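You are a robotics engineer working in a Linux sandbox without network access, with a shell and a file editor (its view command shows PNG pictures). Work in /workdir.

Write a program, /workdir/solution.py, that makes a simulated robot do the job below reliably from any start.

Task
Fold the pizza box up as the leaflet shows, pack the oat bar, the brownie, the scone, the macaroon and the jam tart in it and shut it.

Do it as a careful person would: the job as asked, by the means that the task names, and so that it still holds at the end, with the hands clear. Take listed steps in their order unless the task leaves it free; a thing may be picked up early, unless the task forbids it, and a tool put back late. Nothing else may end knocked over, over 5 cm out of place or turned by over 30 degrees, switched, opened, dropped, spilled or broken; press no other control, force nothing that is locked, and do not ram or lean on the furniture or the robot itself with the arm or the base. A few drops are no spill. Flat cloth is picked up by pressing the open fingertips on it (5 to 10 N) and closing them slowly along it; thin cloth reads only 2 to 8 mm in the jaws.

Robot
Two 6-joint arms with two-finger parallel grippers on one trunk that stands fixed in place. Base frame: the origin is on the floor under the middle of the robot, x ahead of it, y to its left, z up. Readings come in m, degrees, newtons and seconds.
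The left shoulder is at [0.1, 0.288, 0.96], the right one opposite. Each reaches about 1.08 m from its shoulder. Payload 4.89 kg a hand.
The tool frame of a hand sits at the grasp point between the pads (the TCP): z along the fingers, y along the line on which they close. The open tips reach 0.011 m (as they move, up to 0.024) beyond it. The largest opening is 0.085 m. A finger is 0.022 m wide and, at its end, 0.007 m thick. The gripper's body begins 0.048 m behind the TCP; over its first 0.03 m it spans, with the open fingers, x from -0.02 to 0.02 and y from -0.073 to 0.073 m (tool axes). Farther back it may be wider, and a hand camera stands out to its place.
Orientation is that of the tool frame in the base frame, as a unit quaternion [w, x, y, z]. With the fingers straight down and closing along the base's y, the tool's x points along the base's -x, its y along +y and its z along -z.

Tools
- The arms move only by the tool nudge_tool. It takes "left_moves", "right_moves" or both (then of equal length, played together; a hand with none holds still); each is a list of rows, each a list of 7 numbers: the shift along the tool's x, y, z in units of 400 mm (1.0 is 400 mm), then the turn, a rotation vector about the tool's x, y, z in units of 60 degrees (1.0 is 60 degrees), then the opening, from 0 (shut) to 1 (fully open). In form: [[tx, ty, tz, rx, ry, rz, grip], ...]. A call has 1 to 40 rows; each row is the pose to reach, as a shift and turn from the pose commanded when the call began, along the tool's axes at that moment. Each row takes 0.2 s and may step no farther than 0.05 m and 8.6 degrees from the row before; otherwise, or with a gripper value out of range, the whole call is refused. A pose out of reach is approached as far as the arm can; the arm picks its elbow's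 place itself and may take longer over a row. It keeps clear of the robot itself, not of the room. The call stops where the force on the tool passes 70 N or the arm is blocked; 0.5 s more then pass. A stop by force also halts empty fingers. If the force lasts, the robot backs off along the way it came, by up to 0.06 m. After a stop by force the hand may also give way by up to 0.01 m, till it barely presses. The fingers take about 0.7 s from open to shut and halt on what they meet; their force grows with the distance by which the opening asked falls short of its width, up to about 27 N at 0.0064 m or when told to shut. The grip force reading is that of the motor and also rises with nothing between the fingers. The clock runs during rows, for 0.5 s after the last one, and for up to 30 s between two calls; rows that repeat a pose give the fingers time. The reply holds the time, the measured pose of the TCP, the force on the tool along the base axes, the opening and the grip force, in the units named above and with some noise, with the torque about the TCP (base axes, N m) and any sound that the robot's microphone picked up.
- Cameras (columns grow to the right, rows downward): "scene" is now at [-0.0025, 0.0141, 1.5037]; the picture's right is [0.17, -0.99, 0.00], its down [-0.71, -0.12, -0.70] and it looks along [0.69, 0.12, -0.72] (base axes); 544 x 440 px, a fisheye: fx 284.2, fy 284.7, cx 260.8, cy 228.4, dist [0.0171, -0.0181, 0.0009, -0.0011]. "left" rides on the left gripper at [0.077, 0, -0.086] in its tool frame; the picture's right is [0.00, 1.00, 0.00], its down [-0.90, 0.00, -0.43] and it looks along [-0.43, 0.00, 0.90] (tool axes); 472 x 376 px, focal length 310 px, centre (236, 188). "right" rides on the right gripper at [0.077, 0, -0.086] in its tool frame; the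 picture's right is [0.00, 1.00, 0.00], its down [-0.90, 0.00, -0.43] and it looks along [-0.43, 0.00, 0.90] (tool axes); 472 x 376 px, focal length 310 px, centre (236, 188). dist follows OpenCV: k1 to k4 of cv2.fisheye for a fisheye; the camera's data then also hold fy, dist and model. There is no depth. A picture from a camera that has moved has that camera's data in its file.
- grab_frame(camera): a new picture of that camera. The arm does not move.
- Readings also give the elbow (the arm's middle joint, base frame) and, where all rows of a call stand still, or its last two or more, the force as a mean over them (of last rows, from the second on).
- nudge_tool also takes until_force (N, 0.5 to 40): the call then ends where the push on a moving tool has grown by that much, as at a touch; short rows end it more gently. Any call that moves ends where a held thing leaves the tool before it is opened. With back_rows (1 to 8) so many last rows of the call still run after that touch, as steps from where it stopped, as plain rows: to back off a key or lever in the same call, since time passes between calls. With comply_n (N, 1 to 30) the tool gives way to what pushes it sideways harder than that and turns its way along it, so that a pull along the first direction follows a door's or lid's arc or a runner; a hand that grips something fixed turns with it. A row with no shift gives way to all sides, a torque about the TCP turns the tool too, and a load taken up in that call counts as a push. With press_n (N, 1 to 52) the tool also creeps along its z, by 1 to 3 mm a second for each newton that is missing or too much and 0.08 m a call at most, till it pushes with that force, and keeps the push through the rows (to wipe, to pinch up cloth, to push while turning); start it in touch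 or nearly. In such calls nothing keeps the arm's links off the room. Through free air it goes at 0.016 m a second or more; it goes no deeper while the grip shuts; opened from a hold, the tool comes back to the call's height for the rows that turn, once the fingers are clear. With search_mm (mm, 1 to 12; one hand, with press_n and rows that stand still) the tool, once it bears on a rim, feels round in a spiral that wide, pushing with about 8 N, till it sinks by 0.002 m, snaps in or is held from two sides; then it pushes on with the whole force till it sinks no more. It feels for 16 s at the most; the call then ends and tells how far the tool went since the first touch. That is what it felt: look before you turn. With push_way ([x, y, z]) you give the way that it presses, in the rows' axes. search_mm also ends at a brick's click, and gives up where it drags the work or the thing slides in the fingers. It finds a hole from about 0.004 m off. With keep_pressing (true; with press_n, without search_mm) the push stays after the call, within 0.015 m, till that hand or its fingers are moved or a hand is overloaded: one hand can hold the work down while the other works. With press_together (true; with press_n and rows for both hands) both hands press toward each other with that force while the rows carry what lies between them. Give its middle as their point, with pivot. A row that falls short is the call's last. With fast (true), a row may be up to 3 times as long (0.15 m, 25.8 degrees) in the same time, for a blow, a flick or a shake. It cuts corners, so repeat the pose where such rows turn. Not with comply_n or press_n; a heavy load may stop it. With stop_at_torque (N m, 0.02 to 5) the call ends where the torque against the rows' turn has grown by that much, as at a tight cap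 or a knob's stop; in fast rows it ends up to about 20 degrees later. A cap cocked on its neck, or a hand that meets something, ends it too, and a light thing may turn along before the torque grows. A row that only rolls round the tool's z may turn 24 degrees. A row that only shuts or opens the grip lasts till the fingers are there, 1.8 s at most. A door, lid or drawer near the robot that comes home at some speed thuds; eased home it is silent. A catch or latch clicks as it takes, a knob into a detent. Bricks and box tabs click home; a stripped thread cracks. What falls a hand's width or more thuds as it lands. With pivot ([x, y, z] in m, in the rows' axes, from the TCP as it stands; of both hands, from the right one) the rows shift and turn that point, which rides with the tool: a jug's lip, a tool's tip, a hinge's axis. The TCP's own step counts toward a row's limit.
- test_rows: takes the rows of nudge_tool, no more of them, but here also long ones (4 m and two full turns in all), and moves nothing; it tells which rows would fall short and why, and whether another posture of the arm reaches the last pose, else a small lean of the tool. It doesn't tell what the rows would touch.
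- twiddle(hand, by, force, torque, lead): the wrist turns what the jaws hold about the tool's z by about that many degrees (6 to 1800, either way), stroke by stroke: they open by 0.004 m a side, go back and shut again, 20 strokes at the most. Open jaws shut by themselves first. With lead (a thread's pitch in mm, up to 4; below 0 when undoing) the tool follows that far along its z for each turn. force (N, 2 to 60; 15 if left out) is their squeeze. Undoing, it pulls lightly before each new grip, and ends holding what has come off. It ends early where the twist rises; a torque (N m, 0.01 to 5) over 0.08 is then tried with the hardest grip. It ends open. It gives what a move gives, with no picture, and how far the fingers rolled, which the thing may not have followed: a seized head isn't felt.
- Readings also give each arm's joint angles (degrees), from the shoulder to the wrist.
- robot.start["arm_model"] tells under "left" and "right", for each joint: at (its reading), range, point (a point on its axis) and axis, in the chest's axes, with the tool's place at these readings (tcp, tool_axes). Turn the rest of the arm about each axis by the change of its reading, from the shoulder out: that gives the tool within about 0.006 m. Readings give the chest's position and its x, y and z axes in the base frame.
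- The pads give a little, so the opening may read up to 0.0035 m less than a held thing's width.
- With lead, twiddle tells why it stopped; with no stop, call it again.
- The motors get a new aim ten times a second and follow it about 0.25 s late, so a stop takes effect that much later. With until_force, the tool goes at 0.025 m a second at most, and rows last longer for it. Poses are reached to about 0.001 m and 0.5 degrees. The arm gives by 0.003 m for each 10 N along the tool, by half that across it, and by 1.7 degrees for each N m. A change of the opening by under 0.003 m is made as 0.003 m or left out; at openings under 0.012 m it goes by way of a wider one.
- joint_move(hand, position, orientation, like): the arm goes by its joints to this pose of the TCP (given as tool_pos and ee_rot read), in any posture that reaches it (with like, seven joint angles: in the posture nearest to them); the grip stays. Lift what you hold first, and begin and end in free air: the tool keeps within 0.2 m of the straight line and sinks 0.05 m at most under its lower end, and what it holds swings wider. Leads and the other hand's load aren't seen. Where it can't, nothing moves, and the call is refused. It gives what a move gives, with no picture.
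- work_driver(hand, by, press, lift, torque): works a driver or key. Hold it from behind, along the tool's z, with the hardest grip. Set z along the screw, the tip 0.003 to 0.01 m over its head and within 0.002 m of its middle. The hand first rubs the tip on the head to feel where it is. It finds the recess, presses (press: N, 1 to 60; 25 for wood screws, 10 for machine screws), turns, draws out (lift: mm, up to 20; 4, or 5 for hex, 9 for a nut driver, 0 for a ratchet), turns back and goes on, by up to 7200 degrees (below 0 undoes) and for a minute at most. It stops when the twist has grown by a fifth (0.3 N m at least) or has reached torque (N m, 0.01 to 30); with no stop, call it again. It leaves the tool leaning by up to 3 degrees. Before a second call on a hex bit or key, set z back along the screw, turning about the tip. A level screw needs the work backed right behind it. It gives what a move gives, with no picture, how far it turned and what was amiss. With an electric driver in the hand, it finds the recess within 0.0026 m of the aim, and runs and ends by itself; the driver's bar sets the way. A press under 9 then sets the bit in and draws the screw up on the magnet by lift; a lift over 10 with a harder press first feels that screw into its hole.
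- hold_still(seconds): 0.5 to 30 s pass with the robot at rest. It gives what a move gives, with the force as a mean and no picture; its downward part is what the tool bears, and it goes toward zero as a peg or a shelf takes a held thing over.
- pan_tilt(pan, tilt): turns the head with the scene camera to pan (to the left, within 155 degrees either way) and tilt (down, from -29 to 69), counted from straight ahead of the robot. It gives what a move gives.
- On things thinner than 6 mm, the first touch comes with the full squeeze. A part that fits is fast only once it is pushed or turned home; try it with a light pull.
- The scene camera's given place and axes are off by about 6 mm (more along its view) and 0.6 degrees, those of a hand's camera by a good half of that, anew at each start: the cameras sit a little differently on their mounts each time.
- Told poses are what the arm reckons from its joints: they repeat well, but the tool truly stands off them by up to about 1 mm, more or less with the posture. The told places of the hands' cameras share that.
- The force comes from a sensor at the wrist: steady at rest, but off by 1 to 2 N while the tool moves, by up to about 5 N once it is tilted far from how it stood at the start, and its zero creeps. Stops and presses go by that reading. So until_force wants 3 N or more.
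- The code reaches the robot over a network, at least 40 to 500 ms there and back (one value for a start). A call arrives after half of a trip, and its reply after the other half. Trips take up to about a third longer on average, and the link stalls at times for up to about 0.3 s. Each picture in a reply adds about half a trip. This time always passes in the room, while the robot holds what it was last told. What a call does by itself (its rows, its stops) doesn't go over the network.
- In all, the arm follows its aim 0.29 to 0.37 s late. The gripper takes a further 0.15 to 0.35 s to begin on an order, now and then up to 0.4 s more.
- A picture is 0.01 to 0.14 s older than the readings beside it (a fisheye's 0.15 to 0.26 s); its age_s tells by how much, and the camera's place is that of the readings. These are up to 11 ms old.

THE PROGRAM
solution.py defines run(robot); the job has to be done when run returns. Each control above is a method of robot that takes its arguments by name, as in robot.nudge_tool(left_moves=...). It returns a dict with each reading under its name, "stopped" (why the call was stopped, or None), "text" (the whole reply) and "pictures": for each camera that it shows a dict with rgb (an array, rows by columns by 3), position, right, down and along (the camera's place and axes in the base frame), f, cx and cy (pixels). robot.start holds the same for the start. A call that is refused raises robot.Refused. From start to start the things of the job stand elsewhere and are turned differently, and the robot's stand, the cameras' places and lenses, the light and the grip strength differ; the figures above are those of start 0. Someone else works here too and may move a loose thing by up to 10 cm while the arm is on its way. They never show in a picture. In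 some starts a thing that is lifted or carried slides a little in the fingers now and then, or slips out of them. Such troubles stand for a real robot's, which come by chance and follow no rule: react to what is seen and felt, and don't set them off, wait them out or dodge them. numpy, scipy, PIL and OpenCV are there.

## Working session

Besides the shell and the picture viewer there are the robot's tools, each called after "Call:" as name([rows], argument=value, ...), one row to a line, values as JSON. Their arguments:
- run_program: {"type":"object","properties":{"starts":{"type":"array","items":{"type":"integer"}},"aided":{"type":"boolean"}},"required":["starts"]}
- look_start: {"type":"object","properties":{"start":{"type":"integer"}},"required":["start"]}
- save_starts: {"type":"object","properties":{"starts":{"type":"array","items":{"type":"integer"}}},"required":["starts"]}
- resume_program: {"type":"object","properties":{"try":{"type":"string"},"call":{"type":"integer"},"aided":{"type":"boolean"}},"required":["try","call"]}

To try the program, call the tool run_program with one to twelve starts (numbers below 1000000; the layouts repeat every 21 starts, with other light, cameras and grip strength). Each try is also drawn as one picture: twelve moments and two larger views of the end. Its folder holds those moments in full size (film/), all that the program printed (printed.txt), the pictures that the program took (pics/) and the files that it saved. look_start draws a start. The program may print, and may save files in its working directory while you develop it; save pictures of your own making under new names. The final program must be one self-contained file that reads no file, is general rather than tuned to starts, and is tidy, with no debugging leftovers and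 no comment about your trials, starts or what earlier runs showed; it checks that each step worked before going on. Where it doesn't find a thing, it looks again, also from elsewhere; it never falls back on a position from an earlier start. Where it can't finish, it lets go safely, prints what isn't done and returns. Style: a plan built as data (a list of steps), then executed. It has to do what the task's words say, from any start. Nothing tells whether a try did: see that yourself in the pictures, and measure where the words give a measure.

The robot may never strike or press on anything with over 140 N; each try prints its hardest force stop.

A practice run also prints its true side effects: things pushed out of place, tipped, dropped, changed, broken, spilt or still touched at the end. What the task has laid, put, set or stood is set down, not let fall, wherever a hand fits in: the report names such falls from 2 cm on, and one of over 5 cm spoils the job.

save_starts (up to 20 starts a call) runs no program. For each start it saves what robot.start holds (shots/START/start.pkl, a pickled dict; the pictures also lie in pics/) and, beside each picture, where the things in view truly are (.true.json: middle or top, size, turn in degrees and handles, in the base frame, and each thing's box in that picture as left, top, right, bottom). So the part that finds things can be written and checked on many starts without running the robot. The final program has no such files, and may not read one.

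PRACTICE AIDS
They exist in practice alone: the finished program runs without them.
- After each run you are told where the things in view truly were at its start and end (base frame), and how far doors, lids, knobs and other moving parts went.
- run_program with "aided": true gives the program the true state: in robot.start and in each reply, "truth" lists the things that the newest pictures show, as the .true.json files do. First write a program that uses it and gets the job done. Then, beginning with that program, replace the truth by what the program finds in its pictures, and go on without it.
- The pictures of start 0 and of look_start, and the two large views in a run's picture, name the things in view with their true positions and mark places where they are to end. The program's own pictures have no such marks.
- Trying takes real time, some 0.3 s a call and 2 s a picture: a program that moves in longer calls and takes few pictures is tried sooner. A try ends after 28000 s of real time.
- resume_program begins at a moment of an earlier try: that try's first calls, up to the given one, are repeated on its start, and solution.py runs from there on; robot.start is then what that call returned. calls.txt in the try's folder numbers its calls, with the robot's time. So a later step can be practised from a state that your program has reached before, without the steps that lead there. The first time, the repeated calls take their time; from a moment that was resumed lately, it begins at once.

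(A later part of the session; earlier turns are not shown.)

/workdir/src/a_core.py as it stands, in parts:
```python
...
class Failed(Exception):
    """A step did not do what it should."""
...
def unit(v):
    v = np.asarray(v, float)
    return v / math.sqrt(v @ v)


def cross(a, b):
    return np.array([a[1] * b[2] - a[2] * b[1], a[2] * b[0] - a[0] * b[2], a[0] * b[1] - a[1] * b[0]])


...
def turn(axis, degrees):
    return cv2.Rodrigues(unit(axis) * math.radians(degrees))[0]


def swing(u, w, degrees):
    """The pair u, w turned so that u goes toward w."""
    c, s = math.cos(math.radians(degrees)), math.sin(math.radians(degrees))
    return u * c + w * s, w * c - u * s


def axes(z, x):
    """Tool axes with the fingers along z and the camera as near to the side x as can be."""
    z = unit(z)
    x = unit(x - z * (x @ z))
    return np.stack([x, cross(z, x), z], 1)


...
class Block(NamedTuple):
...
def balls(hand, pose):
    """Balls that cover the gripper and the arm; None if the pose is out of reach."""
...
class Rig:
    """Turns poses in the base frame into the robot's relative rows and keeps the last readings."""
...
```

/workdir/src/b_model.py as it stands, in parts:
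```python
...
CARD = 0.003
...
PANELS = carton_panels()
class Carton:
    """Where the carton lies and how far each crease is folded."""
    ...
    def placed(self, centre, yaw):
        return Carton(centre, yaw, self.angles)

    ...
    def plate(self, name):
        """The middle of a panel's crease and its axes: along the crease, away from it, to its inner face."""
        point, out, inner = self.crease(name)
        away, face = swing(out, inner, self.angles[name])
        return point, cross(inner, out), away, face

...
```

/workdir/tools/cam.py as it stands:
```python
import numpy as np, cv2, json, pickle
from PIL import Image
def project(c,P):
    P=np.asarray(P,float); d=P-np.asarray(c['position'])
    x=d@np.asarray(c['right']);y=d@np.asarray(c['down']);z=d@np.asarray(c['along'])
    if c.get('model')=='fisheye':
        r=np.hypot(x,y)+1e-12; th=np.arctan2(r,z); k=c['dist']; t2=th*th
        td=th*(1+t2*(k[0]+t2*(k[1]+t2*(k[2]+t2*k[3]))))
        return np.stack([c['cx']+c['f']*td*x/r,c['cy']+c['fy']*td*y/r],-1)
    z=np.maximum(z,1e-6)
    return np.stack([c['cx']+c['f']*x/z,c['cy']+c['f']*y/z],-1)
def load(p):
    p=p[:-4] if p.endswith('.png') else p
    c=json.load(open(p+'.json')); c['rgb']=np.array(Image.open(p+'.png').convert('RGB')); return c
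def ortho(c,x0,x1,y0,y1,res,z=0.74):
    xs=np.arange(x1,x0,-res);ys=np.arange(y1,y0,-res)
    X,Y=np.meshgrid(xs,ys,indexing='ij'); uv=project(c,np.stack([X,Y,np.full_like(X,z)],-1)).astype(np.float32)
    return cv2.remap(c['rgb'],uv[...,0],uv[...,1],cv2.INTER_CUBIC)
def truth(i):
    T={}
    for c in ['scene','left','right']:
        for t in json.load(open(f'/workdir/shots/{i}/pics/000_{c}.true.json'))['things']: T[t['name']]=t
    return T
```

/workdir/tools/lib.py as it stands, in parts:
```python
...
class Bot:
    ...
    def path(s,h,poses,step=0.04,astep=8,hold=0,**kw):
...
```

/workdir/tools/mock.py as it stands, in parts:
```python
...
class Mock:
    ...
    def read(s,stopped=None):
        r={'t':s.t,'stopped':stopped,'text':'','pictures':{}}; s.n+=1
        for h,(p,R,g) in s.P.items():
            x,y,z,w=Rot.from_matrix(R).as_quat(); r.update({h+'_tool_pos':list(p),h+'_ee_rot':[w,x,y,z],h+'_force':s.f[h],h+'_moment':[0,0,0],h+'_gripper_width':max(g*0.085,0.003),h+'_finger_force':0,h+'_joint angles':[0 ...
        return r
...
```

View /workdir/view/a.png

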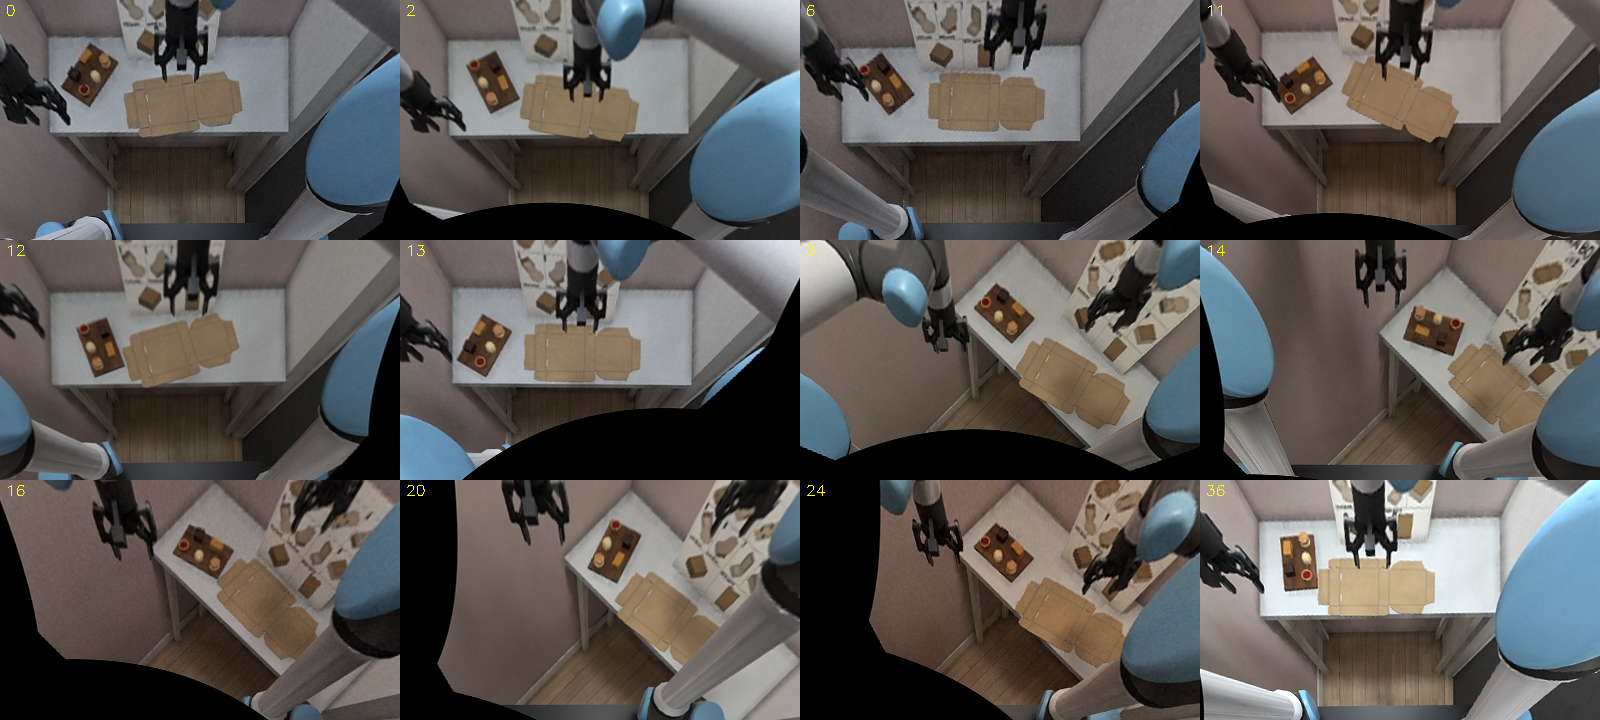

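```bash
cd /workdir && cat > src/b_sight.py <<'E'


# ---------------------------------------------------------------- pictures

class View:
    """A picture, its camera, and the balls of the arms that may hide things from it."""

    def __init__(self, name, picture, arms, mount):
        self.name, self.lens, self.arms = name, picture, arms
        self.rgb = cv2.GaussianBlur(np.asarray(picture["rgb"], np.float32), (0, 0), 0.6)
        self.mount(mount)

    def mount(self, error):
        """Correct the camera's told place by a shift and a turn in its own axes."""
        told = np.stack([self.lens[key] for key in ("right", "down", "along")], 1)
        self.place = self.lens["position"] + told @ error[:3]
        self.R = told @ cv2.Rodrigues(np.array(error[3:]))[0]

    def pixels(self, points):
        seen, lens = (points - self.place) @ self.R, self.lens
        if lens.get("model") == "fisheye":
            aside = np.hypot(seen[..., 0], seen[..., 1]) + 1e-9
            angle = np.arctan2(aside, seen[..., 2])
            scale = angle * np.polyval([*lens["dist"][::-1], 1], angle ** 2) / aside
        else:
            scale = 1 / np.maximum(seen[..., 2], 1e-3)
        return seen[..., :2] * scale[..., None] * [lens["f"], lens.get("fy", lens["f"])] + [lens["cx"], lens["cy"]]

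    def at(self, pixels):
        flat = pixels.reshape(len(pixels), -1, 2).astype(np.float32)
        return cv2.remap(self.rgb, flat, None, cv2.INTER_LINEAR).reshape(*pixels.shape[:-1], 3)

    def sees(self, points):
        pixels = self.pixels(points)
        inside = ((pixels > 3) & (pixels < np.array(self.rgb.shape[1::-1]) - 4)).all(-1)
        return inside & in_sight(self.place, self.R[:, 2], points, self.arms)


def in_sight(eye, along, points, arms):
    """Whether points lie ahead of an eye with no ball of the arms in between."""
    rays = (points - eye).astype(np.float32)
    length = np.linalg.norm(rays, axis=-1)
    rays /= length[..., None]
    free = rays @ along > 0.55
    for *centre, radius in arms:
        to = centre - eye
        if to @ to > (radius + 0.02) ** 2:
            ahead = rays @ to
            free &= (ahead < math.sqrt(to @ to - (radius * 1.1) ** 2)) | (ahead > length)
    return free


def grid(centre, x, half, pitch):
    """Points of a level raster: rows run along x, columns to its left."""
    rows, columns = (np.arange(-round(h / pitch), round(h / pitch) + 1) * pitch for h in half)
    return centre + rows[:, None, None] * x + columns[None, :, None] * cross(Z, x)


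def tint(rgb):
    """How much more red than green and green than blue a colour has, whatever its brightness."""
    return -np.diff(np.log(rgb + 8), axis=-1)


def stencil(polygons, shape):
    mask = np.zeros(shape, np.uint8)
    for polygon in polygons:
        cv2.fillConvexPoly(mask, cv2.convexHull(np.round(np.clip(polygon, -3e3, 3e3) * 16).astype(np.int32)), 1, shift=4)
    return mask


def grown(mask, cells):
    size = 2 * abs(cells) + 1
    change = cv2.dilate if cells > 0 else cv2.erode
    return change(mask.astype(np.uint8), cv2.getStructuringElement(cv2.MORPH_ELLIPSE, (size, size))) > 0


def shadows(carton, eye):
    """Each panel as it covers the table when seen from the eye."""
    return [eye + (c - eye) * ((carton.centre[2] - eye[2]) / (c[:, 2:] - eye[2])) for c in map(carton.corners, PANELS)]


def covered(carton, eye, points):
    """The cells of a raster that the carton covers."""
    steps = np.stack([points[0, 1] - points[0, 0], points[1, 0] - points[0, 0]], 1)
    return stencil([(c - points[0, 0]) @ steps / (steps[:, 0] @ steps[:, 0]) for c in shadows(carton, eye)], points.shape[:2])


# ---------------------------------------------------------------- finding the carton

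def search_carton(view, guess, reach, turns):
    """The place within reach of a guess where the carton's outline covers card and has none around it, with a score."""
    pitch = 0.005
    points = grid(guess.centre, X, (reach + 0.43, reach + 0.43), pitch)
    rgb, seen = view.at(view.pixels(points)), view.sees(points)
    brightness = np.percentile(rgb[seen][:, 1], 85) if seen.any() else 1.0
    card = (np.clip((rgb[..., 1] - rgb[..., 2]) / brightness, 0, 0.3) - 0.13) * seen
    patch, best = grid(guess.centre, X, (0.43, 0.43), pitch), (-1.0, guess)
    for yaw in guess.yaw + turns:
        inside = covered(guess.placed(guess.centre, yaw), view.place, patch) > 0
        ring = grown(inside, 6) & ~inside
        weights = inside / inside.sum() - ring / ring.sum()
        scores = cv2.matchTemplate(card.astype(np.float32), weights.astype(np.float32), cv2.TM_CCORR)
        row, column = np.unravel_index(scores.argmax(), scores.shape)
        if scores[row, column] > best[0]:
            best = (scores[row, column], guess.placed(points[row + len(patch) // 2, column + len(patch) // 2], yaw))
    return best


def outline_marks():
    """Points along the panels' edges: panel, place (along, away) and the edge's direction."""
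    marks = []
    for k, panel in enumerate(PANELS.values()):
        corners = np.array(panel.outline)
        for a, b in zip(corners, np.roll(corners, -1, 0)):
            length = np.linalg.norm(b - a)
            count = int(length / 0.006)
            marks += [(k, *(a + (b - a) * t / count), *(b - a) / length) for t in range(1, count)]
    return np.array(marks)


MARKS = outline_marks()


def mark_places(carton, marks):
    """Each mark's place, the direction of its edge and the normal of its panel."""
    point, along, away, face = np.array([carton.plate(name) for name in PANELS])[marks[:, 0].astype(int)].transpose(1, 0, 2)
    return point + marks[:, 1:2] * along + marks[:, 2:3] * away, marks[:, 3:4] * along + marks[:, 4:5] * away, face


def contour(carton, view):
    """The marks on the carton's contour in a view, which face of the card shows there, and the contour's normals."""
    faces = [[carton.corners(name) + s * CARD / 2 * carton.plate(name)[3] for s in (-1, 1)] for name in PANELS]
    mask = stencil([2 * view.pixels(np.vstack(both)) for both in faces], 2 * np.array(view.rgb.shape[:2]))
    points, edge, face = mark_places(carton, MARKS)
    pixels = view.pixels(points)
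    normals = (view.pixels(points + 0.001 * edge) - pixels) @ [[0, 1], [-1, 0]]
    normals /= np.linalg.norm(normals, axis=1)[:, None] + 1e-9
    thickness = view.pixels(points + CARD / 2 * face) - pixels
    found = []
    for normal in (normals, -normals):
        side = np.sign((thickness * normal).sum(1))
        probes = (pixels + side[:, None] * thickness)[:, None] + normal[:, None] * np.array([-4, 1.2, 3, 6])[:, None]
        filled = cv2.remap(mask, 2 * probes.astype(np.float32), None, cv2.INTER_NEAREST)
        found.append(np.c_[MARKS, side, normal][(filled == [1, 0, 0, 0]).all(1) & view.sees(points)])
    return np.vstack(found)


def contour_pixels(carton, view, marks):
    points, _, face = mark_places(carton, marks)
    return view.pixels(points + marks[:, 5:6] * face * CARD / 2)


def card_edges(view, pixels, normals, reach):
    """How far along each normal the card gives way to the table; nan where it doesn't."""
    steps = np.arange(-reach - 2.5, reach + 3, 0.5)
    rgb = view.at(pixels[:, None] + steps[:, None] * normals[:, None])
    brown = rgb[..., 0] - rgb[..., 2]
    hue = tint(rgb).sum(-1)
    inner, outer = np.s_[:, :-10], np.s_[:, 10:]
    likely = (hue[inner] - hue[outer] > 0.25) & (rgb[..., 2][outer] > 1.15 * rgb[..., 2][inner])
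    fall = (brown[:, 3:-7] - brown[:, 7:-3]) / (brown[inner] + 10)
    best = (fall * likely * (1 - 0.3 * np.abs(steps[5:-5]) / reach)).argmax(1)
    rows = np.arange(len(pixels))
    window = brown[rows[:, None], best[:, None] + np.arange(11)]
    share = np.clip((window - window[:, -1:]) / np.maximum(window[:, :1] - window[:, -1:], 1), 0, 1)
    return np.where(likely[rows, best] & (fall[rows, best] > 0.15), steps[best] + 0.5 * share.sum(1) - 0.25, np.nan)


def fit_carton(carton, views, play, mounts=None):
    """Fit the carton's contour to the views. play tells how far panels may be off, in degrees. If mounts are
    given, they and the table's height are fitted too. Returns the carton and, for each view, the marks it should
    show and which of them it does."""
    names, cameras = list(play), sorted({view.name for view in views}) if mounts else []
    spread = [0.02, 0.02, 0.01 if mounts else 1e-6, 3.0, *play.values()]
    for camera in cameras:
        spread += [0.006] * 3 + [0.008] * 3 if camera == "scene" else [0.003] * 3 + [0.005] * 3
    spread = np.array(spread)

    def model(state):
        values = state * spread
        for view in views if mounts else ():
            mounts[view.name] = values[4 + len(names):].reshape(-1, 6)[cameras.index(view.name)]
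            view.mount(mounts[view.name])
        bent = {name: carton.angles[name] + change for name, change in zip(names, values[4:])}
        return Carton(carton.centre + values[:3], carton.yaw + values[3], {**carton.angles, **bent})

    state = np.zeros(len(spread))
    for reach in (16, 10, 6, 4, 3):
        now, matches = model(state), []
        for view in views:
            marks = contour(now, view)
            if len(marks):
                pixels = contour_pixels(now, view, marks)
                offsets = card_edges(view, pixels, marks[:, 6:], min(reach, 6) if view.name == "scene" else reach)
                matches.append((view, marks, (pixels * marks[:, 6:]).sum(1) + offsets))
        if not matches:
            return carton, []

        def misses(state):
            now = model(state)
            return np.concatenate([(contour_pixels(now, view, marks) * marks[:, 6:]).sum(1) - target
                                   for view, marks, target in matches])

        miss = misses(state)
        slopes = np.stack([(misses(state + 0.01 * e) - miss) / 0.01 for e in np.eye(len(state))], 1)
        found, change = np.isfinite(miss), np.zeros(len(state))
        for scale in np.geomspace(reach, reach / 5, 6):
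            weights = 0.5 / (1 + ((miss[found] + slopes[found] @ change) / scale) ** 2) ** 2
            weighted = slopes[found].T * weights
            change = -np.linalg.solve(weighted @ slopes[found] + np.eye(len(state)), weighted @ miss[found] + state)
        state = state + change
    good = np.split(np.abs(np.nan_to_num(misses(state), nan=9)) < 1.5, np.cumsum([len(m[1]) for m in matches]))
    return model(state), [(view, marks, hits) for (view, marks, _), hits in zip(matches, good)]


# ---------------------------------------------------------------- finding the table and the board

class Table(NamedTuple):
    """The table top: its front edge's right end, the level direction away from that edge, its length and depth."""
    corner: np.ndarray
    inward: np.ndarray
    length: float
    depth: float

    @property
    def R(self):
        return np.stack([self.inward, cross(Z, self.inward), Z], 1)

    def local(self, points):
        return (points - self.corner) @ self.R

    def block(self, low, high):
        low, high = np.array(low), np.array(high)
        return Block(self.corner + self.R @ (low + high) / 2, self.R, (high - low) / 2)


def bare_table(view, carton, points):
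    """The cells of a raster that look like the table around the carton."""
    rgb, seen = view.at(view.pixels(points)), view.sees(points)
    card = covered(carton, view.place, points)
    around = rgb[grown(card, 10) & ~grown(card, 3) & seen]
    around = around[around[:, 2] >= np.median(around[:, 2])]
    colour = np.median(around, 0)
    off = np.abs(tint(cv2.blur(rgb, (3, 3))) - tint(colour))
    return grown(grown(seen & (off < [0.065, 0.11]).all(-1) & (rgb[..., 1] > 0.62 * colour[1]), -1), 1), card, seen


def find_table(view, carton):
    pitch = 0.004
    points = grid(carton.centre, carton.x, (0.6, 0.9), pitch)
    bare, card, seen = bare_table(view, carton, points)
    rim = points[1:][bare[1:] & ~bare[:-1] & (grown(seen, -3) & ~grown(card, 3))[1:]] - carton.centre
    best = (0, None)
    for yaw in np.arange(-45, 45, 0.5):
        depth = rim @ swing(carton.x, carton.y, yaw)[0]
        counts = np.convolve(np.histogram(depth, np.arange(-0.4, 0.0, pitch))[0], np.ones(3), "same")
        if counts.max() > best[0]:
            best = (counts.max(), rim[np.abs(depth + 0.4 - (counts.argmax() + 0.5) * pitch) < 0.01])
    if best[0] < 0.15 / pitch:
        raise Failed("the table's edge was not found")
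    middle = best[1].mean(0)
    inward = unit(cross(np.linalg.svd(best[1] - middle, full_matrices=False)[2][0], Z))
    inward *= -np.sign(inward @ middle)
    front = Table(carton.centre + middle - inward * pitch / 2, inward, 0.0, 0.0)
    depth, along, _ = front.local(points[bare]).T
    right, left = np.percentile(along[(depth > 0.004) & (depth < 0.03)], (0.5, 99.5))
    far = np.percentile(depth[(along > left - 0.2) & (along < left)], 99.5)
    return Table(front.corner + right * front.R[:, 1], inward, left - right, far)


def find_board(view, carton, table):
    """The block that the serving board and the pastries on it take up."""
    pitch = 0.004
    points = grid(table.corner + table.R @ (table.depth / 2, table.length / 2, 0) + 0.008 * Z, table.inward,
                  (table.depth / 2 - 0.005, table.length / 2 - 0.005), pitch)
    rgb = view.at(view.pixels(points))
    bare, card, seen = bare_table(view, carton, points)
    colour = np.median(rgb[bare], 0)
    wood = seen & ~grown(card, 2) & (rgb[..., 2] < 0.55 * colour[2]) & (tint(rgb)[..., 0] > tint(colour)[0] + 0.15)
    count, labels, stats, _ = cv2.connectedComponentsWithStats(grown(grown(grown(wood, 2), -5), 3).astype(np.uint8))
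    if count < 2 or stats[1:, 4].max() * pitch ** 2 < 0.02:
        raise Failed("the serving board was not found")
    centre, size, yaw = cv2.minAreaRect(points[labels == 1 + stats[1:, 4].argmax()][:, :2].astype(np.float32))
    return Block(np.array([*centre, table.corner[2] + 0.018]), turn(Z, yaw), np.array([*size, 0.036]) / 2 + pitch / 2)
E
cat > tools/v1.py <<'E'
import sys,time; sys.path.insert(0,'/workdir/tools')
from cam import *
import types
S=types.ModuleType('S'); exec(''.join(open('/workdir/src/'+f).read() for f in('a_core.py','b_model.py','b_sight.py')),S.__dict__)
X,Y,Z=np.eye(3)
class R: pass
ims=[]
for i in map(int,sys.argv[1:]):
    r=R(); r.start=pickle.load(open(f'/workdir/shots/{i}/start.pkl','rb')); rig=S.Rig(r); T=truth(i)
    arms=np.vstack([S.balls(h,rig.aim[h]) for h in S.HANDS]); t0=time.time()
    v=S.View('scene',r.start['pictures']['scene'],arms,np.zeros(6))
    sc,c=S.search_carton(v,S.Carton([0.65,-0.1,0.74],0),0.55,np.arange(-180,180,5)); t1=time.time()
    c,m=S.fit_carton(c,[v],{}); t2=time.time()
    b=T['pizza box']; line=f"{i} sc {sc:.2f} err {((c.centre[:2]-b['centre'][:2])*1000).round(0)} {(c.yaw-b['yaw'])%360-180:.1f} hit {m[0][2].sum()}/{len(m[0][2])}"
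    im=r.start['pictures']['scene']['rgb'].copy(); dr=lambda P,col:cv2.polylines(im,[np.round(v.pixels(np.concatenate([np.linspace(a,b,9) for a,b in zip(P,np.roll(P,-1,0))]))).astype(np.int32)],True,col)
    try:
        tb=S.find_table(v,c); line+=f" table {tb.corner[:2].round(3)} {np.degrees(np.arctan2(tb.inward[1],tb.inward[0])):.1f} L{tb.length:.3f} D{tb.depth:.3f}"
        dr(tb.corner+np.array([[0,0,0],[0,tb.length,0],[tb.depth,tb.length,0],[tb.depth,0,0]])@tb.R.T,(0,255,0))
        bd=S.find_board(v,c,tb); line+=f" board {bd.centre[:2].round(3)} {np.sort(2*bd.half[:2]).round(3)}"
        dr(bd.centre+np.array([[1,1,-.5],[1,-1,-.5],[-1,-1,-.5],[-1,1,-.5]])*bd.half@bd.R.T,(255,255,0))
    except S.Failed as e: line+=' '+str(e)
    print(line,f"cpu {t1-t0:.1f} {t2-t1:.1f} {time.time()-t2:.1f}"); ims.append(im)
ims+=[ims[0]*0]*(-len(ims)%4)
Image.fromarray(np.vstack([np.hstack(ims[k:k+4]) for k in range(0,len(ims),4)])).save('/workdir/view/a.png')
E
python3 tools/v1.py $(seq 0 39)
```

```text
0 sc 0.12 err [15.  7.] 0.6 hit 166/210 table [ 0.642 -0.537] 0.3 L1.186 D0.479 board [0.921 0.452] [0.178 0.262] cpu 0.2 0.0 0.1
1 sc 0.13 err [15. 17.] 0.0 hit 144/204 table [ 0.594 -0.579] 0.3 L1.190 D0.474 board [0.824 0.444] [0.171 0.268] cpu 0.2 0.0 0.1
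2 sc 0.12 err [3. 9.] 0.5 hit 138/196 table [ 0.634 -0.537] 0.6 L1.191 D0.474 board [0.887 0.435] [0.164 0.27 ] cpu 0.2 0.0 0.1
3 sc 0.12 err [ -6. -10.] 0.2 hit 171/206 table [ 0.313 -0.507] -44.6 L0.908 D0.478 board [ 0.926 -0.117] [0.172 0.256] cpu 0.2 0.0 0.1
4 sc 0.14 err [18. -2.] 0.5 hit 179/212 table [ 0.645 -0.597] 0.3 L1.191 D0.479 board [0.897 0.418] [0.174 0.262] cpu 0.2 0.0 0.1
5 sc 0.14 err [14.  5.] -0.0 hit 203/204 table [ 0.641 -0.539] 0.3 L1.188 D0.479 board [0.847 0.464] [0.175 0.263] cpu 0.2 0.0 0.1
6 sc 0.14 err [16. -1.] 0.1 hit 229/230 table [ 0.598 -0.493] 0.5 L1.177 D0.471 board [0.877 0.475] [0.166 0.272] cpu 0.2 0.0 0.1
7 sc 0.16 err [-9. 19.] -1.2 hit 190/234 table [ 0.563 -0.562] -0.7 L1.172 D0.467 board [0.806 0.425] [0.172 0.257] cpu 0.2 0.0 0.1
8 sc 0.12 err [  4. -11.] 0.1 hit 163/210 table [ 0.636 -0.558] 0.6 L1.181 D0.470 board [0.864 0.444] [0.165 0.265] cpu 0.2 0.0 0.1
9 sc 0.13 err [1. 2.] -0.1 hit 180/231 table [ 0.628 -0.588] 0.1 L1.179 D0.464 board [0.859 0.388] [0.161 0.262] cpu 0.2 0.0 0.1
10 sc 0.14 err [-12.   6.] 0.4 hit 232/232 table [ 0.567 -0.532] 0.2 L1.176 D0.463 board [0.791 0.409] [0.168 0.261] cpu 0.2 0.0 0.1
11 sc 0.14 err [ 4. -0.] 0.4 hit 132/197 table [ 0.686 -0.599] 0.6 L1.186 D0.465 board [0.87 0.39] [0.175 0.26 ] cpu 0.2 0.0 0.1
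12 sc 0.16 err [ 5. 13.] 0.9 hit 204/228 table [ 0.594 -0.524] 1.0 L1.162 D0.462 board [0.76  0.397] [0.16  0.261] cpu 0.2 0.0 0.1
13 sc 0.13 err [  5. -10.] -0.3 hit 199/209 table [ 0.575 -0.511] -0.5 L1.148 D0.476 board [0.767 0.477] [0.172 0.259] cpu 0.2 0.0 0.1
14 sc 0.12 err [11. -7.] 0.1 hit 139/147 table [-0.018 -0.848] -44.9 L1.209 D0.476 board [ 0.842 -0.265] [0.178 0.263] cpu 0.2 0.0 0.1
15 sc 0.12 err [-2. -2.] -0.6 hit 124/203 table [ 0.623 -0.539] -0.4 L1.127 D0.465 board [0.884 0.389] [0.165 0.268] cpu 0.2 0.0 0.1
16 sc 0.11 err [-2. -0.] 0.6 hit 178/181 table [ 0.141 -0.694] -43.7 L1.153 D0.470 board [ 0.936 -0.115] [0.17  0.258] cpu 0.2 0.0 0.1
17 sc 0.15 err [11. -1.] -0.4 hit 132/232 table [ 0.629 -0.547] -0.4 L1.154 D0.480 board [0.926 0.454] [0.168 0.276] cpu 0.2 0.0 0.1
18 sc 0.15 err [3. 1.] -0.7 hit 202/231 table [ 0.627 -0.538] -0.2 L1.178 D0.470 board [0.928 0.474] [0.175 0.26 ] cpu 0.2 0.0 0.1
19 sc 0.15 err [-4.  4.] -0.7 hit 190/225 table [ 0.616 -0.64 ] -0.1 L1.280 D0.479 board [0.88  0.456] [0.162 0.27 ] cpu 0.2 0.0 0.1
20 sc 0.12 err [13. -2.] -0.3 hit 120/158 table [ 0.062 -0.765] -44.9 L1.202 D0.483 board [ 0.939 -0.171] [0.167 0.274] cpu 0.2 0.0 0.1
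21 sc 0.13 err [-3. 20.] -0.2 hit 170/216 table [ 0.617 -0.513] -0.7 L1.174 D0.470 board [0.908 0.459] [0.175 0.254] cpu 0.2 0.0 0.1
22 sc 0.15 err [-12.   1.] 1.6 hit 181/231 table [ 0.581 -0.587] 0.8 L1.161 D0.453 board [0.793 0.411] [0.164 0.257] cpu 0.2 0.0 0.1
23 sc 0.14 err [23.  2.] 0.2 hit 135/229 table [ 0.642 -0.554] -0.2 L1.203 D0.483 board [0.914 0.427] [0.167 0.278] cpu 0.2 0.0 0.1
24 sc 0.13 err [-4. -4.] 0.2 hit 142/181 table [ 0.346 -0.476] -44.9 L0.823 D0.464 board [ 0.93  -0.118] [0.175 0.26 ] cpu 0.2 0.0 0.1
25 sc 0.15 err [ 7. 15.] 0.5 hit 212/221 table [ 0.637 -0.575] 0.4 L1.179 D0.468 board [0.882 0.428] [0.174 0.262] cpu 0.2 0.0 0.1
26 sc 0.15 err [-1.  3.] 0.7 hit 219/224 table [ 0.632 -0.547] 0.7 L1.185 D0.467 board [0.827 0.459] [0.174 0.261] cpu 0.2 0.0 0.1
27 sc 0.14 err [12. 13.] -0.0 hit 207/208 table [ 0.593 -0.479] 0.5 L1.173 D0.470 board [0.873 0.489] [0.164 0.269] cpu 0.2 0.0 0.1
28 sc 0.14 err [ 7. 19.] -0.4 hit 189/232 table [ 0.585 -0.57 ] 0.0 L1.177 D0.470 board [0.818 0.429] [0.172 0.26 ] cpu 0.2 0.0 0.1
29 sc 0.16 err [-8.  4.] 0.0 hit 185/232 table [ 0.622 -0.536] 0.4 L1.171 D0.468 board [0.855 0.454] [0.163 0.264] cpu 0.2 0.0 0.1
30 sc 0.14 err [-2.  5.] -0.5 hit 163/213 table [ 0.623 -0.582] -0.2 L1.176 D0.463 board [0.855 0.391] [0.161 0.262] cpu 0.2 0.0 0.1
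31 sc 0.13 err [ 4. -1.] -0.4 hit 191/193 table [ 0.576 -0.512] -0.5 L1.127 D0.473 board [0.814 0.408] [0.17  0.264] cpu 0.2 0.0 0.1
32 sc 0.14 err [11. 16.] -0.9 hit 157/223 table [ 0.68  -0.576] -0.3 L1.186 D0.480 board [0.887 0.408] [0.178 0.26 ] cpu 0.2 0.0 0.1
33 sc 0.13 err [ 0. -4.] -0.1 hit 169/191 table [ 0.577 -0.543] -0.1 L1.175 D0.465 board [0.762 0.383] [0.164 0.267] cpu 0.2 0.0 0.1
34 sc 0.13 err [-3. 11.] 0.2 hit 197/206 table [ 0.577 -0.615] 0.5 L1.252 D0.461 board [0.749 0.486] [0.166 0.251] cpu 0.2 0.0 0.1
35 sc 0.10 err [-1.  8.] -0.8 hit 144/150 table [-0.006 -0.811] -45.3 L1.162 D0.463 board [ 0.828 -0.255] [0.169 0.256] cpu 0.2 0.0 0.1
36 sc 0.13 err [3. 1.] 0.9 hit 116/211 table [ 0.638 -0.576] 0.9 L1.172 D0.471 board [0.88  0.402] [0.168 0.27 ] cpu 0.2 0.0 0.1
37 sc 0.15 err [ 6. 11.] 0.3 hit 183/187 table [ 0.351 -0.465] -44.3 L0.876 D0.469 board [ 0.946 -0.105] [0.172 0.256] cpu 0.2 0.0 0.1
38 sc 0.13 err [-0. -1.] 0.2 hit 148/212 table [ 0.628 -0.542] 0.1 L1.177 D0.464 board [0.907 0.439] [0.164 0.265] cpu 0.2 0.0 0.1
39 sc 0.15 err [1. 2.] 0.0 hit 182/215 table [ 0.632 -0.541] 0.6 L1.177 D0.464 board [0.917 0.474] [0.177 0.26 ] cpu 0.2 0.0 0.1
```

```bash
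cd /workdir && for r in 029 030 031; do echo == $r; sed -n '/^def run(robot)/,$p' runs/${r}_start10/solution.py | cut -c1-260; cut -c1-200 runs/${r}_start10/printed.txt | tail -22; done
```

```text
== 029
def run(robot):
    ang={'near side':83,'far side':82,'inner wall':18.3,'wall top':2,**{n:80 for n in PANELS if 'ear' in n[-3:]}}
    cell=setup10(robot,[0.7028,0.0012],3.1,ang,'left'); cell.rig.aim['right']=cell.rig.aim['right'].opened(0.2)
    probe(cell,adopt=True); note(cell.carton.centre,cell.carton.yaw)
    spots=[(0,-0.02),(0,-0.04)]
    raise_front(cell,spots); probe(cell,adopt=True)
    hand,R,astride=roll_wall(cell,spots); rig=cell.rig
    rig.grip(hand,0); probe(cell,hand,(rig.force(hand),rig.width(hand),rig.reading['text'][-80:]))
    rig.grip(hand,0.4); rig.shift(hand,0.07*Z); probe(cell,hand); probe(cell)
   T581  {'fbe': 81} ([0.703, 0.001], -177.0, 0) hold [-3.9  3.3 39.3]
  [0.703  0.0014 0.74  ] 3.5111
   T601 [ 0.1  3.2 -2.1] {'fw': 24, 'wt': 11, 'iw': 34} ([0.703, 0.001], -177.0, 0) hold [-6.6 -0.4 39.4]
   T605 [0.7 3.4 1.1] {'fw': 81, 'iw': 36, 'ns': 80, 'nfe': 88, 'fs': 80, 'ffe': 87} ([0.703, 0.001], -177.0, 0) hold [-6.8 -0.8 39.7]
   T608 [0.7 3.1 4.6] {'fw': 93, 'wt': 26, 'iw': 56, 'nfe': 108, 'ffe': 107} ([0.703, 0.001], -177.0, 0) hold [-6.8 -0.6 39.4]
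   T612  {'fw': 49, 'wt': 10, 'iw': 26, 'nfe': 85} ([0.703, 0.001], -177.0, 0) hold [-6.9 -1.  40.1]
   T629 [2.3 2.1 1.9] {'fw': 91, 'wt': 19, 'iw': 43, 'nfe': 94, 'ffe': 94} ([0.704, 0.001], -177.0, 0) hold [-6.8  0.2 39.9]
   T632 [-1.4 -0.3  4.3] {'wt': 24, 'iw': 57} ([0.704, 0.001], -177.0, 0) hold [-6.7  0.4 39.7]
   T635 [-1.4  0.3  6.6] {'fw': 88, 'wt': 23, 'iw': 76, 'nfe': 90, 'ffe': 90} ([0.704, 0.001], -177.0, 0) hold [-6.9 -0.2 39.2]
   T638 [-2.6  0.  12.9] {'wt': 18, 'iw': 92, 'nfe': 89, 'fs': 81, 'ffe': 89} ([0.704, 0.001], -177.0, 0) hold [-5.9  0.3 38.9]
   T639 [-0.5 -6.3 11. ] {'iw': 99, 'ns': 82} ([0.704, 0.001], -177.0, 0) hold [-6.3  0.4 39.4]
   T642 (array([  0.4, -10.8,  11.2]), 0.0452, 8.3, '0013], [0.0, 1.0, 0.0002], [-0.0013, -0.0002, 1.0]]\nhead pan, tilt: [15.4, 44.0]') {'wt': 20, 'iw': 106, 'ns': 83, 'fs': 83} ([0.704, 0.001], -177
   T644 (array([-2.5, -7.3, 20. ]), 0.032, 15.3, '0016], [0.0, 1.0, 0.0002], [-0.0016, -0.0002, 1.0]]\nhead pan, tilt: [15.4, 44.0]') {'wt': 28, 'iw': 111, 'ns': 84, 'fs': 84} ([0.704, 0.002], -177.0,
   T646 (array([-0.4, -4.6, 14.5]), 0.0184, 9.0, '0014], [0.0, 1.0, 0.0001], [-0.0014, -0.0001, 1.0]]\nhead pan, tilt: [15.4, 44.0]') {'fw': 89, 'wt': 38, 'iw': 115, 'ns': 86, 'fs': 86} ([0.704, 0.002
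   T649 (array([ 0.5, -4.4,  5.5]), 0.014, 4.3, '0012], [0.0, 1.0, 0.0001], [-0.0012, -0.0001, 1.0]]\nhead pan, tilt: [15.4, 44.0]') {'fw': 90, 'wt': 45, 'iw': 122, 'ns': 87, 'fs': 87} ([0.704, 0.002]
   T651 (array([ 3.2, -1. ,  1.1]), 0.0104, ', 0.0, 0.001], [0.0, 1.0, 0.0], [-0.001, 0.0, 1.0]]\nhead pan, tilt: [15.4, 44.0]') {'wt': 54} ([0.704, 0.002], -177.0, 0) hold [-6.2  0.6 40.1]
   T654  {'fw': 51, 'wt': 26, 'iw': 72, 'ns': 83, 'nfe': 85, 'fs': 82, 'ffe': 85} ([0.704, 0.002], -177.0, 0) hold [-5.3  0.4 39.3]
   T654  {} ([0.704, 0.002], -177.0, 0) hold [-5.3  0.4 39.3]
== 030
def run(robot):
    ang={'near side':87,'far side':87,'inner wall':122,'wall top':45,'front wall':90,**{n:80 for n in PANELS if 'ear' in n[-3:]}}
    cell=setup10(robot,[0.7038,0.0016],3.4,ang,'right'); rig=cell.rig; rig.aim['left']=rig.aim['left'].opened(0.14)
    ranked=cell.rank(top_presses(cell.carton,'right'),[]); body=cell.body('left')
    s,o,g=max(((s+1.5*min(ball_gap(sw,body),ROOMY),o,ball_gap(sw,body)) for s,o,sw in ranked),key=lambda e:e[0]); note(s,g,o.poses[1].p,o.poses[1].R[:,2])
    cell.travel('right',o.poses[0]); probe(cell,'left')
    rig.move('right',[o.poses[1].shifted(0.012*Z)],step=0.02)
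    for n in (10,20,30,40,50):
        rig.press('right',n,keep_pressing=True); probe(cell,'left',(n,rig.force('right'),rig.place('right')[2]-o.poses[1].p[2],rig.width('left'),rig.force('left'),[l for l in rig.reading['text'].split('\n') if 'sound' in l or 'click' in l]))
    rig.grip('left',0,dwell=3);probe(cell,'left',(rig.force('right'),rig.place('right')[2]-o.poses[1].p[2],rig.width('left'),rig.force('left'),[l for l in rig.reading['text'].split('\n') if 'sound' in l or 'click' in l]))
    note(list(rig.reading))
    rig.shift('right',0.05*Z); rig.grip('left',0.4); rig.shift('left',0.07*Z); probe(cell,'left'); probe(cell)
  0.0153 0.0009 [0.6215 0.0889 0.8155] [ 0.6417  0.0381 -0.766 ]
   T658  {'wt': 44, 'fbe': 81} ([0.704, 0.003], -177.0, 0) hold None
   T662 (10, array([-1.4, -1.9,  9.6]), np.float64(0.005244269658592593), 0.0144, array([ 0.9,  0.2, -0.3]), []) {} ([0.704, 0.003], -177.0, 0) hold None
   T665 (20, array([-3. , -3.6, 20.7]), np.float64(0.004944269658592626), 0.0144, array([ 1.8,  1.8, -1.2]), []) {'wt': 45} ([0.704, 0.003], -177.0, 0) hold None
   T667 (30, array([-2.8, -5.7, 27.7]), np.float64(0.0027442696585926463), 0.0136, array([ 1.8,  4.6, -0.5]), []) {'fw': 89, 'wt': 74, 'iw': 96, 'ns': 88, 'fs': 88} ([0.704, 0.003], -177.0, 0) hold No
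   T670 (40, array([-4.6, -7.1, 40.8]), np.float64(0.0019442696585926234), 0.014, array([ 3. ,  4.3, -2. ]), []) {'wt': 76, 'iw': 95, 'bw': -1} ([0.704, 0.003], -177.0, 1) hold None
   T673 (50, array([-5.5, -7.7, 50.1]), np.float64(0.0015442696585925564), 0.014, array([ 3.5,  4.5, -1.8]), []) {} ([0.703, 0.003], -177.0, 1) hold None
   T675 (array([-5.1, -8.1, 50.1]), np.float64(0.0015442696585925564), 0.014, array([ 2.9,  3.9, -2.1]), []) {} ([0.703, 0.003], -177.0, 1) hold None
  ['stopped', 'text', 't', 'left_tool_pos', 'left_ee_rot', 'left_force', 'left_mean force', 'left_moment', 'left_gripper_width', 'left_finger_force', 'left_joint angles', 'left_elbow', 'right_tool_pos
   T680  {'fw': 52, 'wt': 42, 'iw': 71, 'bw': 0, 'ns': 83, 'fs': 84} ([0.707, -0.003], -178.0, 0) hold None
   T680  {} ([0.707, -0.003], -178.0, 0) hold None
== 031
def run(robot):
    ang={'near side':87,'far side':87,'inner wall':122,'wall top':45,'front wall':90,**{n:80 for n in PANELS if 'ear' in n[-3:]}}
    cell=setup10(robot,[0.7038,0.0016],3.4,ang,'right'); rig=cell.rig; rig.aim['left']=rig.aim['left'].opened(0.14)
    rig.move('left',[rig.aim['left'].shifted(-0.013*Z+0.02*cell.carton.x)],step=0.004)
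    ranked=cell.rank(top_presses(cell.carton,'right'),[]); body=cell.body('left')
    s,o,g=max(((s+1.5*min(ball_gap(sw,body),ROOMY),o,ball_gap(sw,body)) for s,o,sw in ranked),key=lambda e:e[0]); note(s,g,o.poses[1].p,o.poses[1].R[:,2])
    cell.travel('right',o.poses[0])
    def show(t): e=extra(rig); probe(cell,'left',(t,rig.force('right').tolist(),round(float(rig.place('right')[2]-o.poses[1].p[2]),4),rig.width('left'),rig.reading['left_finger_force'],e))
    show('start'); rig.grip('left',0); show('squeeze')
    rig.move('right',[o.poses[1].shifted(0.01*Z)],step=0.02)
    for n in (30,40,50):
        rig.press('right',n,keep_pressing=True); show(n)
    rig.grip('left',0.13,dwell=4); show('loose')
    rig.press('right',15,keep_pressing=True); show(15)
    rig.grip('left',0); show('squeeze')
    rig.press('right',50,keep_pressing=True); show(50)
    rig.shift('right',0.05*Z); rig.grip('left',0.4); rig.shift('left',0.08*Z); probe(cell,'left'); probe(cell)
  0.036 0.0133 [0.6184 0.0887 0.8129] [ 0.6417  0.0381 -0.766 ]
   T663 ('start', [-0.4, -0.8, 0.2], 0.0501, 0.014, 4.1, []) {'wt': 50, 'nfe': 90, 'ffe': 90, 'fbe': 81} ([0.705, 0.002], -177.0, 0) hold None
   T666 ('squeeze', [-0.8, -0.7, 0.4], 0.0501, 0.0092, 20.3, []) {'wt': 59, 'iw': 121} ([0.704, 0.0], -177.0, 0) hold None
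   T670 (30, [-3.6, -4.6, 28.9], 0.0019, 0.0092, 19.8, []) {'wt': 60, 'iw': 119, 'bw': -1, 'ns': 88, 'fs': 88} ([0.704, 0.0], -177.0, 1) hold None
   T672 (40, [-4.6, -4.7, 38.9], 0.0015, 0.0092, 19.0, []) {'wt': 63, 'iw': 116} ([0.704, 0.0], -177.0, 1) hold None
   T675 (50, [-5.6, -9.0, 48.9], -0.0009, 0.0096, 19.2, ['heard: click, click']) {'wt': 87, 'iw': 94, 'ns': 89, 'fs': 89} ([0.704, 0.0], -178.0, 1) hold None
   T677 ('loose', [-3.3, -3.1, 47.0], -0.0015, 0.012, 1.8, []) {'wt': 94, 'iw': 86, 'bw': -2, 'lid': -1} ([0.704, 0.0], -178.0, 2) hold None
   T680 (15, [0.1, -1.7, 15.9], -0.0011, 0.0116, 0.4, []) {'wt': 93, 'bw': -1, 'lid': 0} ([0.704, 0.0], -178.0, 1) hold None
   T681 ('squeeze', [0.1, -3.0, 16.1], -0.0011, 0.0096, 19.6, []) {'iw': 88} ([0.703, 0.0], -178.0, 0) hold None
   T684 (50, [-6.7, -6.8, 49.5], -0.0016, 0.0096, 19.8, []) {} ([0.703, 0.0], -178.0, 1) hold None
   T688  {'wt': 91} ([0.705, 0.0], -177.0, 0) hold None
   T688  {} ([0.705, 0.0], -177.0, 0) hold None
```

```bash
cd /workdir && for r in 028 032; do echo == $r; sed -n '/^def run(robot)/,$p' runs/${r}_start10/solution.py | cut -c1-260; cut -c1-160 runs/${r}_start10/printed.txt | tail -32; done; cut -c1-200 runs/033_start10/printed.txt | tail -24
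```

```text
== 028
def run(robot):
    cell=setup10(robot,[0.699,-0.001],2.3,{'near side':75.5,'far side':75.5,'inner wall':18.5,'wall top':2},'right')
    cell.rig.shift('left',0.08*Z)
    for name,s,t in (('near side',-1,60),('far side',1,120)):
        push_over(cell,name,[s*0.05,-s*0.05,0],[(-s*0.015,-0.02),(-s*0.02,0.02),(-s*0.03,0)],141,t); probe(cell,adopt=True)
    for name,s,e in (('far front ear',1,1),('near front ear',-1,1),('near back ear',-1,-1),('far back ear',1,-1)):
        fold_ear(cell,name,[(0,-e*0.02),(-s*0.02,-e*0.035),(0,0)]); probe(cell,adopt=True)
  pushed near side [-7.4  1.3  4.1]
   T251  {'ns': 138, 'nfe': -7, 'nbe': -7} ([0.698, 0.0], -177.0, 0) hold [-6.5  0.  40.6]
   T316  {'ns': 82, 'nfe': -1, 'nbe': -1} ([0.7, 0.001], -177.0, 0) hold [-6.1 -0.8 39.3]
  pushed far side [5.7 0.  2.6]
   T333  {'fs': 136, 'ffe': -3} ([0.7, 0.001], -177.0, 0) hold [-8.  -0.7 41. ]
   T459  {'fs': 81, 'ffe': -1} ([0.701, 0.001], -177.0, 0) hold [-6.2  1.  39.3]
  ear far front ear 0.0027 [-0.2  0.  -0.1]
   T472  {'fs': 86, 'ffe': 145} ([0.701, 0.001], -177.0, 0) hold [-6.6  0.8 40.2]
   T483  {'fs': 82, 'ffe': 80} ([0.702, 0.001], -177.0, 0) hold [-6.1  0.8 39.1]
  ear near front ear 0.0032 [0.1 5.4 0.8]
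   T495  {'ns': 86, 'nfe': 145} ([0.702, 0.001], -177.0, 0) hold [-5.9  0.8 39. ]
   T506  {'ns': 83, 'nfe': 80} ([0.702, 0.001], -177.0, 0) hold [-5.6  0.5 38.9]
  ear near back ear 0.0032 [ -1.4 -12.7  -0.6]
   T538  {'ns': 87} ([0.702, 0.001], -177.0, 0) hold [-5.9  1.4 40.6]
   T549  {'ns': 83} ([0.703, 0.001], -177.0, 0) hold [-5.3  1.9 39.9]
  ear far back ear 0.0032 [-0.3 -8.   0.2]
   T570  {'fs': 86, 'fbe': 145} ([0.703, 0.001], -177.0, 0) hold [-4.   3.5 39.8]
   T581  {'fs': 82, 'fbe': 81} ([0.703, 0.001], -177.0, 0) hold [-3.6  3.2 39. ]
== 032
def run(robot):
    ang={n:90 for n in('near side','far side','inner wall','wall top','front wall','near front ear','far front ear')}; ang.update({'near back ear':80,'far back ear':80})
    cell=setup10(robot,[0.705,0.0],3.0,ang); rig=cell.rig; rig.aim['left']=rig.aim['left'].opened(0.4)
    probe(cell,adopt=True)
    slide(cell,'front wall',np.array([0.645,0.03,0.74]),-1,[0,0.03,-0.03]); probe(cell,adopt=True)
    for name,s in (('near wing',-1),('far wing',1)):
        spots=[(0.0 if s>0 else 0.02,-0.23),(0.0,-0.19),(0,-0.28)]; al=[s*-0.012,s*-0.05,s*0.025]
        lift_edge(cell,name,al,spots); probe(cell,adopt=True)
        push_over(cell,name,al,spots,146,10); probe(cell,adopt=True)
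    spots=[(0,-0.24),(0,-0.2)]
    lift_edge(cell,'flap',[0,0.03],spots); probe(cell,adopt=True)
    push_over(cell,'flap',[0,0.02],spots,155,10); probe(cell,adopt=True)
    raise_lid(cell,[(0,0.02),(0,0.04)]); probe(cell,adopt=True)
   T688  {'wt': 91, 'iw': 88, 'fbe': 81} ([0.705, 0.0], -177.0, 0) hold None
  slide left 0.0096
   T708  {'wt': 90, 'iw': 89} ([0.646, 0.03], 179.0, 0) hold None
  lifted near wing 15.5 [-18.8  -1.3   9.6]
   T743  {'nwg': 19} ([0.65, 0.03], 179.0, 0) hold [ 0.7  3.5 38.5]
  pushed near wing [-3.1  1.2  3.3]
   T752  {'nwg': 141} ([0.65, 0.03], 179.0, 0) hold [ 0.5  3.6 38.5]
   T767  {'nwg': 84} ([0.65, 0.03], 179.0, 0) hold [ 0.4  3.4 38.2]
  lifted far wing 17.5 [11.2 -1.6  5.1]
   T798  {'fwg': 23} ([0.649, 0.029], 179.0, 0) hold [-6.3  5.3 40.1]
  pushed far wing [ 2.6 -2.4  3.2]
   T807  {'fwg': 140} ([0.649, 0.029], 179.0, 0) hold [-5.8  5.4 40.5]
   T821  {'fwg': 84} ([0.649, 0.029], 179.0, 0) hold [-5.5  4.8 39.9]
  lifted flap 15.1 [ -2.5 -11.7   8.6]
   T841  {'flap': 23} ([0.65, 0.029], 179.0, 0) hold [-5.4  4.6 39.9]
  pushed flap [-0.3 -2.8  1.9]
   T850  {'flap': 152} ([0.65, 0.029], 179.0, 0) hold [-5.2  4.4 40.1]
   T864  {'flap': 91} ([0.65, 0.029], 179.0, 0) hold [-4.6  4.6 39.7]
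  right [ 0.819  -0.0174 -0.5736] [-0.5734  0.0122 -0.8192]
   T885 [-2.1 -2.  -0.5] {'bw': 23, 'lid': 31, 'ns': 89, 'nbe': 81, 'fs': 89} ([0.65, 0.029], 179.0, 0) hold [-4.8  1.  39.8]
   T888 [ -2.4 -13.    3.1] {'bw': 27, 'lid': 83, 'nbe': 87, 'fbe': 85} ([0.65, 0.029], 179.0, 0) hold [-4.3  1.2 39.4]
   T902  {'bw': 11, 'lid': 39, 'nbe': 84} ([0.651, 0.03], 179.0, 0) hold [-4.8  1.8 39.7]
   T864  {'flap': 91, 'fbe': 81} ([0.65, 0.029], 179.0, 0) hold [-5.2  4.3 40.3]
  ear near back ear 0.0027 [2.2 1.2 1.2]
   T887  {'nbe': 153} ([0.65, 0.029], 179.0, 0) hold [-5.6  0.3 40. ]
   T905  {'ns': 89, 'nbe': 91} ([0.65, 0.029], 179.0, 0) hold [-5.8  0.5 39.9]
  ear far back ear 0.0032 [-0.2 -4.2 -0.2]
   T924  {'fbe': 152} ([0.651, 0.029], 179.0, 0) hold [-5.1  0.5 39.8]
   T942  {'fbe': 91} ([0.651, 0.03], 179.0, 0) hold [-4.6  0.8 39.3]
  right [ 0.9061 -0.0193 -0.4226] [ 0.4225 -0.009   0.9063]
   T963 [-2.3 -3.4 -0.9] {'bw': 44, 'lid': 4} ([0.652, 0.03], 179.0, 0) hold [-5.8  1.5 39.8]
   T966 [-1.  -5.7  0. ] {'bw': 91, 'lid': 9} ([0.652, 0.03], 179.0, 0) hold [-5.4  1.4 39.8]
   T980  {'bw': 38, 'lid': 0} ([0.652, 0.03], 179.0, 0) hold [-4.7  1.8 38.9]
  0.0662 right (0, 0, -1) [-0.0093 -0.4383 -0.8988] [ 0.0191  0.8986 -0.4384]
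  [ 0.0005  0.0004 -0.0018]
   T1010 (90, [-0.2, 2.0, 3.3], [1.0, 2.0, 22.8], []) {'wt': 89, 'bw': 91, 'lid': -4, 'flap': 93, 'nbe': 98, 'ffe': 91, 'fbe': 98} ([0.653, 0.034], 179.0, 0) hold None
   T1013 (120, [0.2, -2.3, 0.6], [-0.3, 8.0, 22.4], []) {'lid': 24, 'flap': 92, 'nbe': 91, 'fbe': 91} ([0.653, 0.033], 179.0, 0) hold None
   T1016 (140, [-0.2, -2.7, 2.4], [-0.3, 7.9, 21.9], []) {'lid': 45, 'nwg': 85, 'fwg': 85} ([0.653, 0.033], 179.0, 0) hold None
   T1018 (155, [-0.3, -2.8, 1.5], [-0.3, 7.5, 21.9], []) {'lid': 61, 'nwg': 87, 'fwg': 87} ([0.653, 0.033], 179.0, 0) hold None
   T1020 (165, [-1.5, -1.4, 2.5], [-0.1, 7.6, 21.9], []) {'lid': 70} ([0.653, 0.033], 179.0, 0) hold None
   T1022 (172, [-0.3, 0.0, 3.0], [0.0, 7.4, 22.0], []) {'lid': 78} ([0.653, 0.033], 179.0, 0) hold None
   T1025 hood off {'ffe': 90} ([0.653, 0.033], 179.0, 0) hold None
   T1026 ([-0.1, 1.2, 2.7], []) {'lid': 89} ([0.653, 0.033], 179.0, 0) hold None
   T1030 ([-0.8, -2.0, 3.6], []) {'lid': 91} ([0.655, 0.141], 178.0, 0) hold None
   T1049 [] {} ([0.655, 0.141], 178.0, 0) hold None
   T1060  {} ([0.655, 0.141], 178.0, 0) hold None
```

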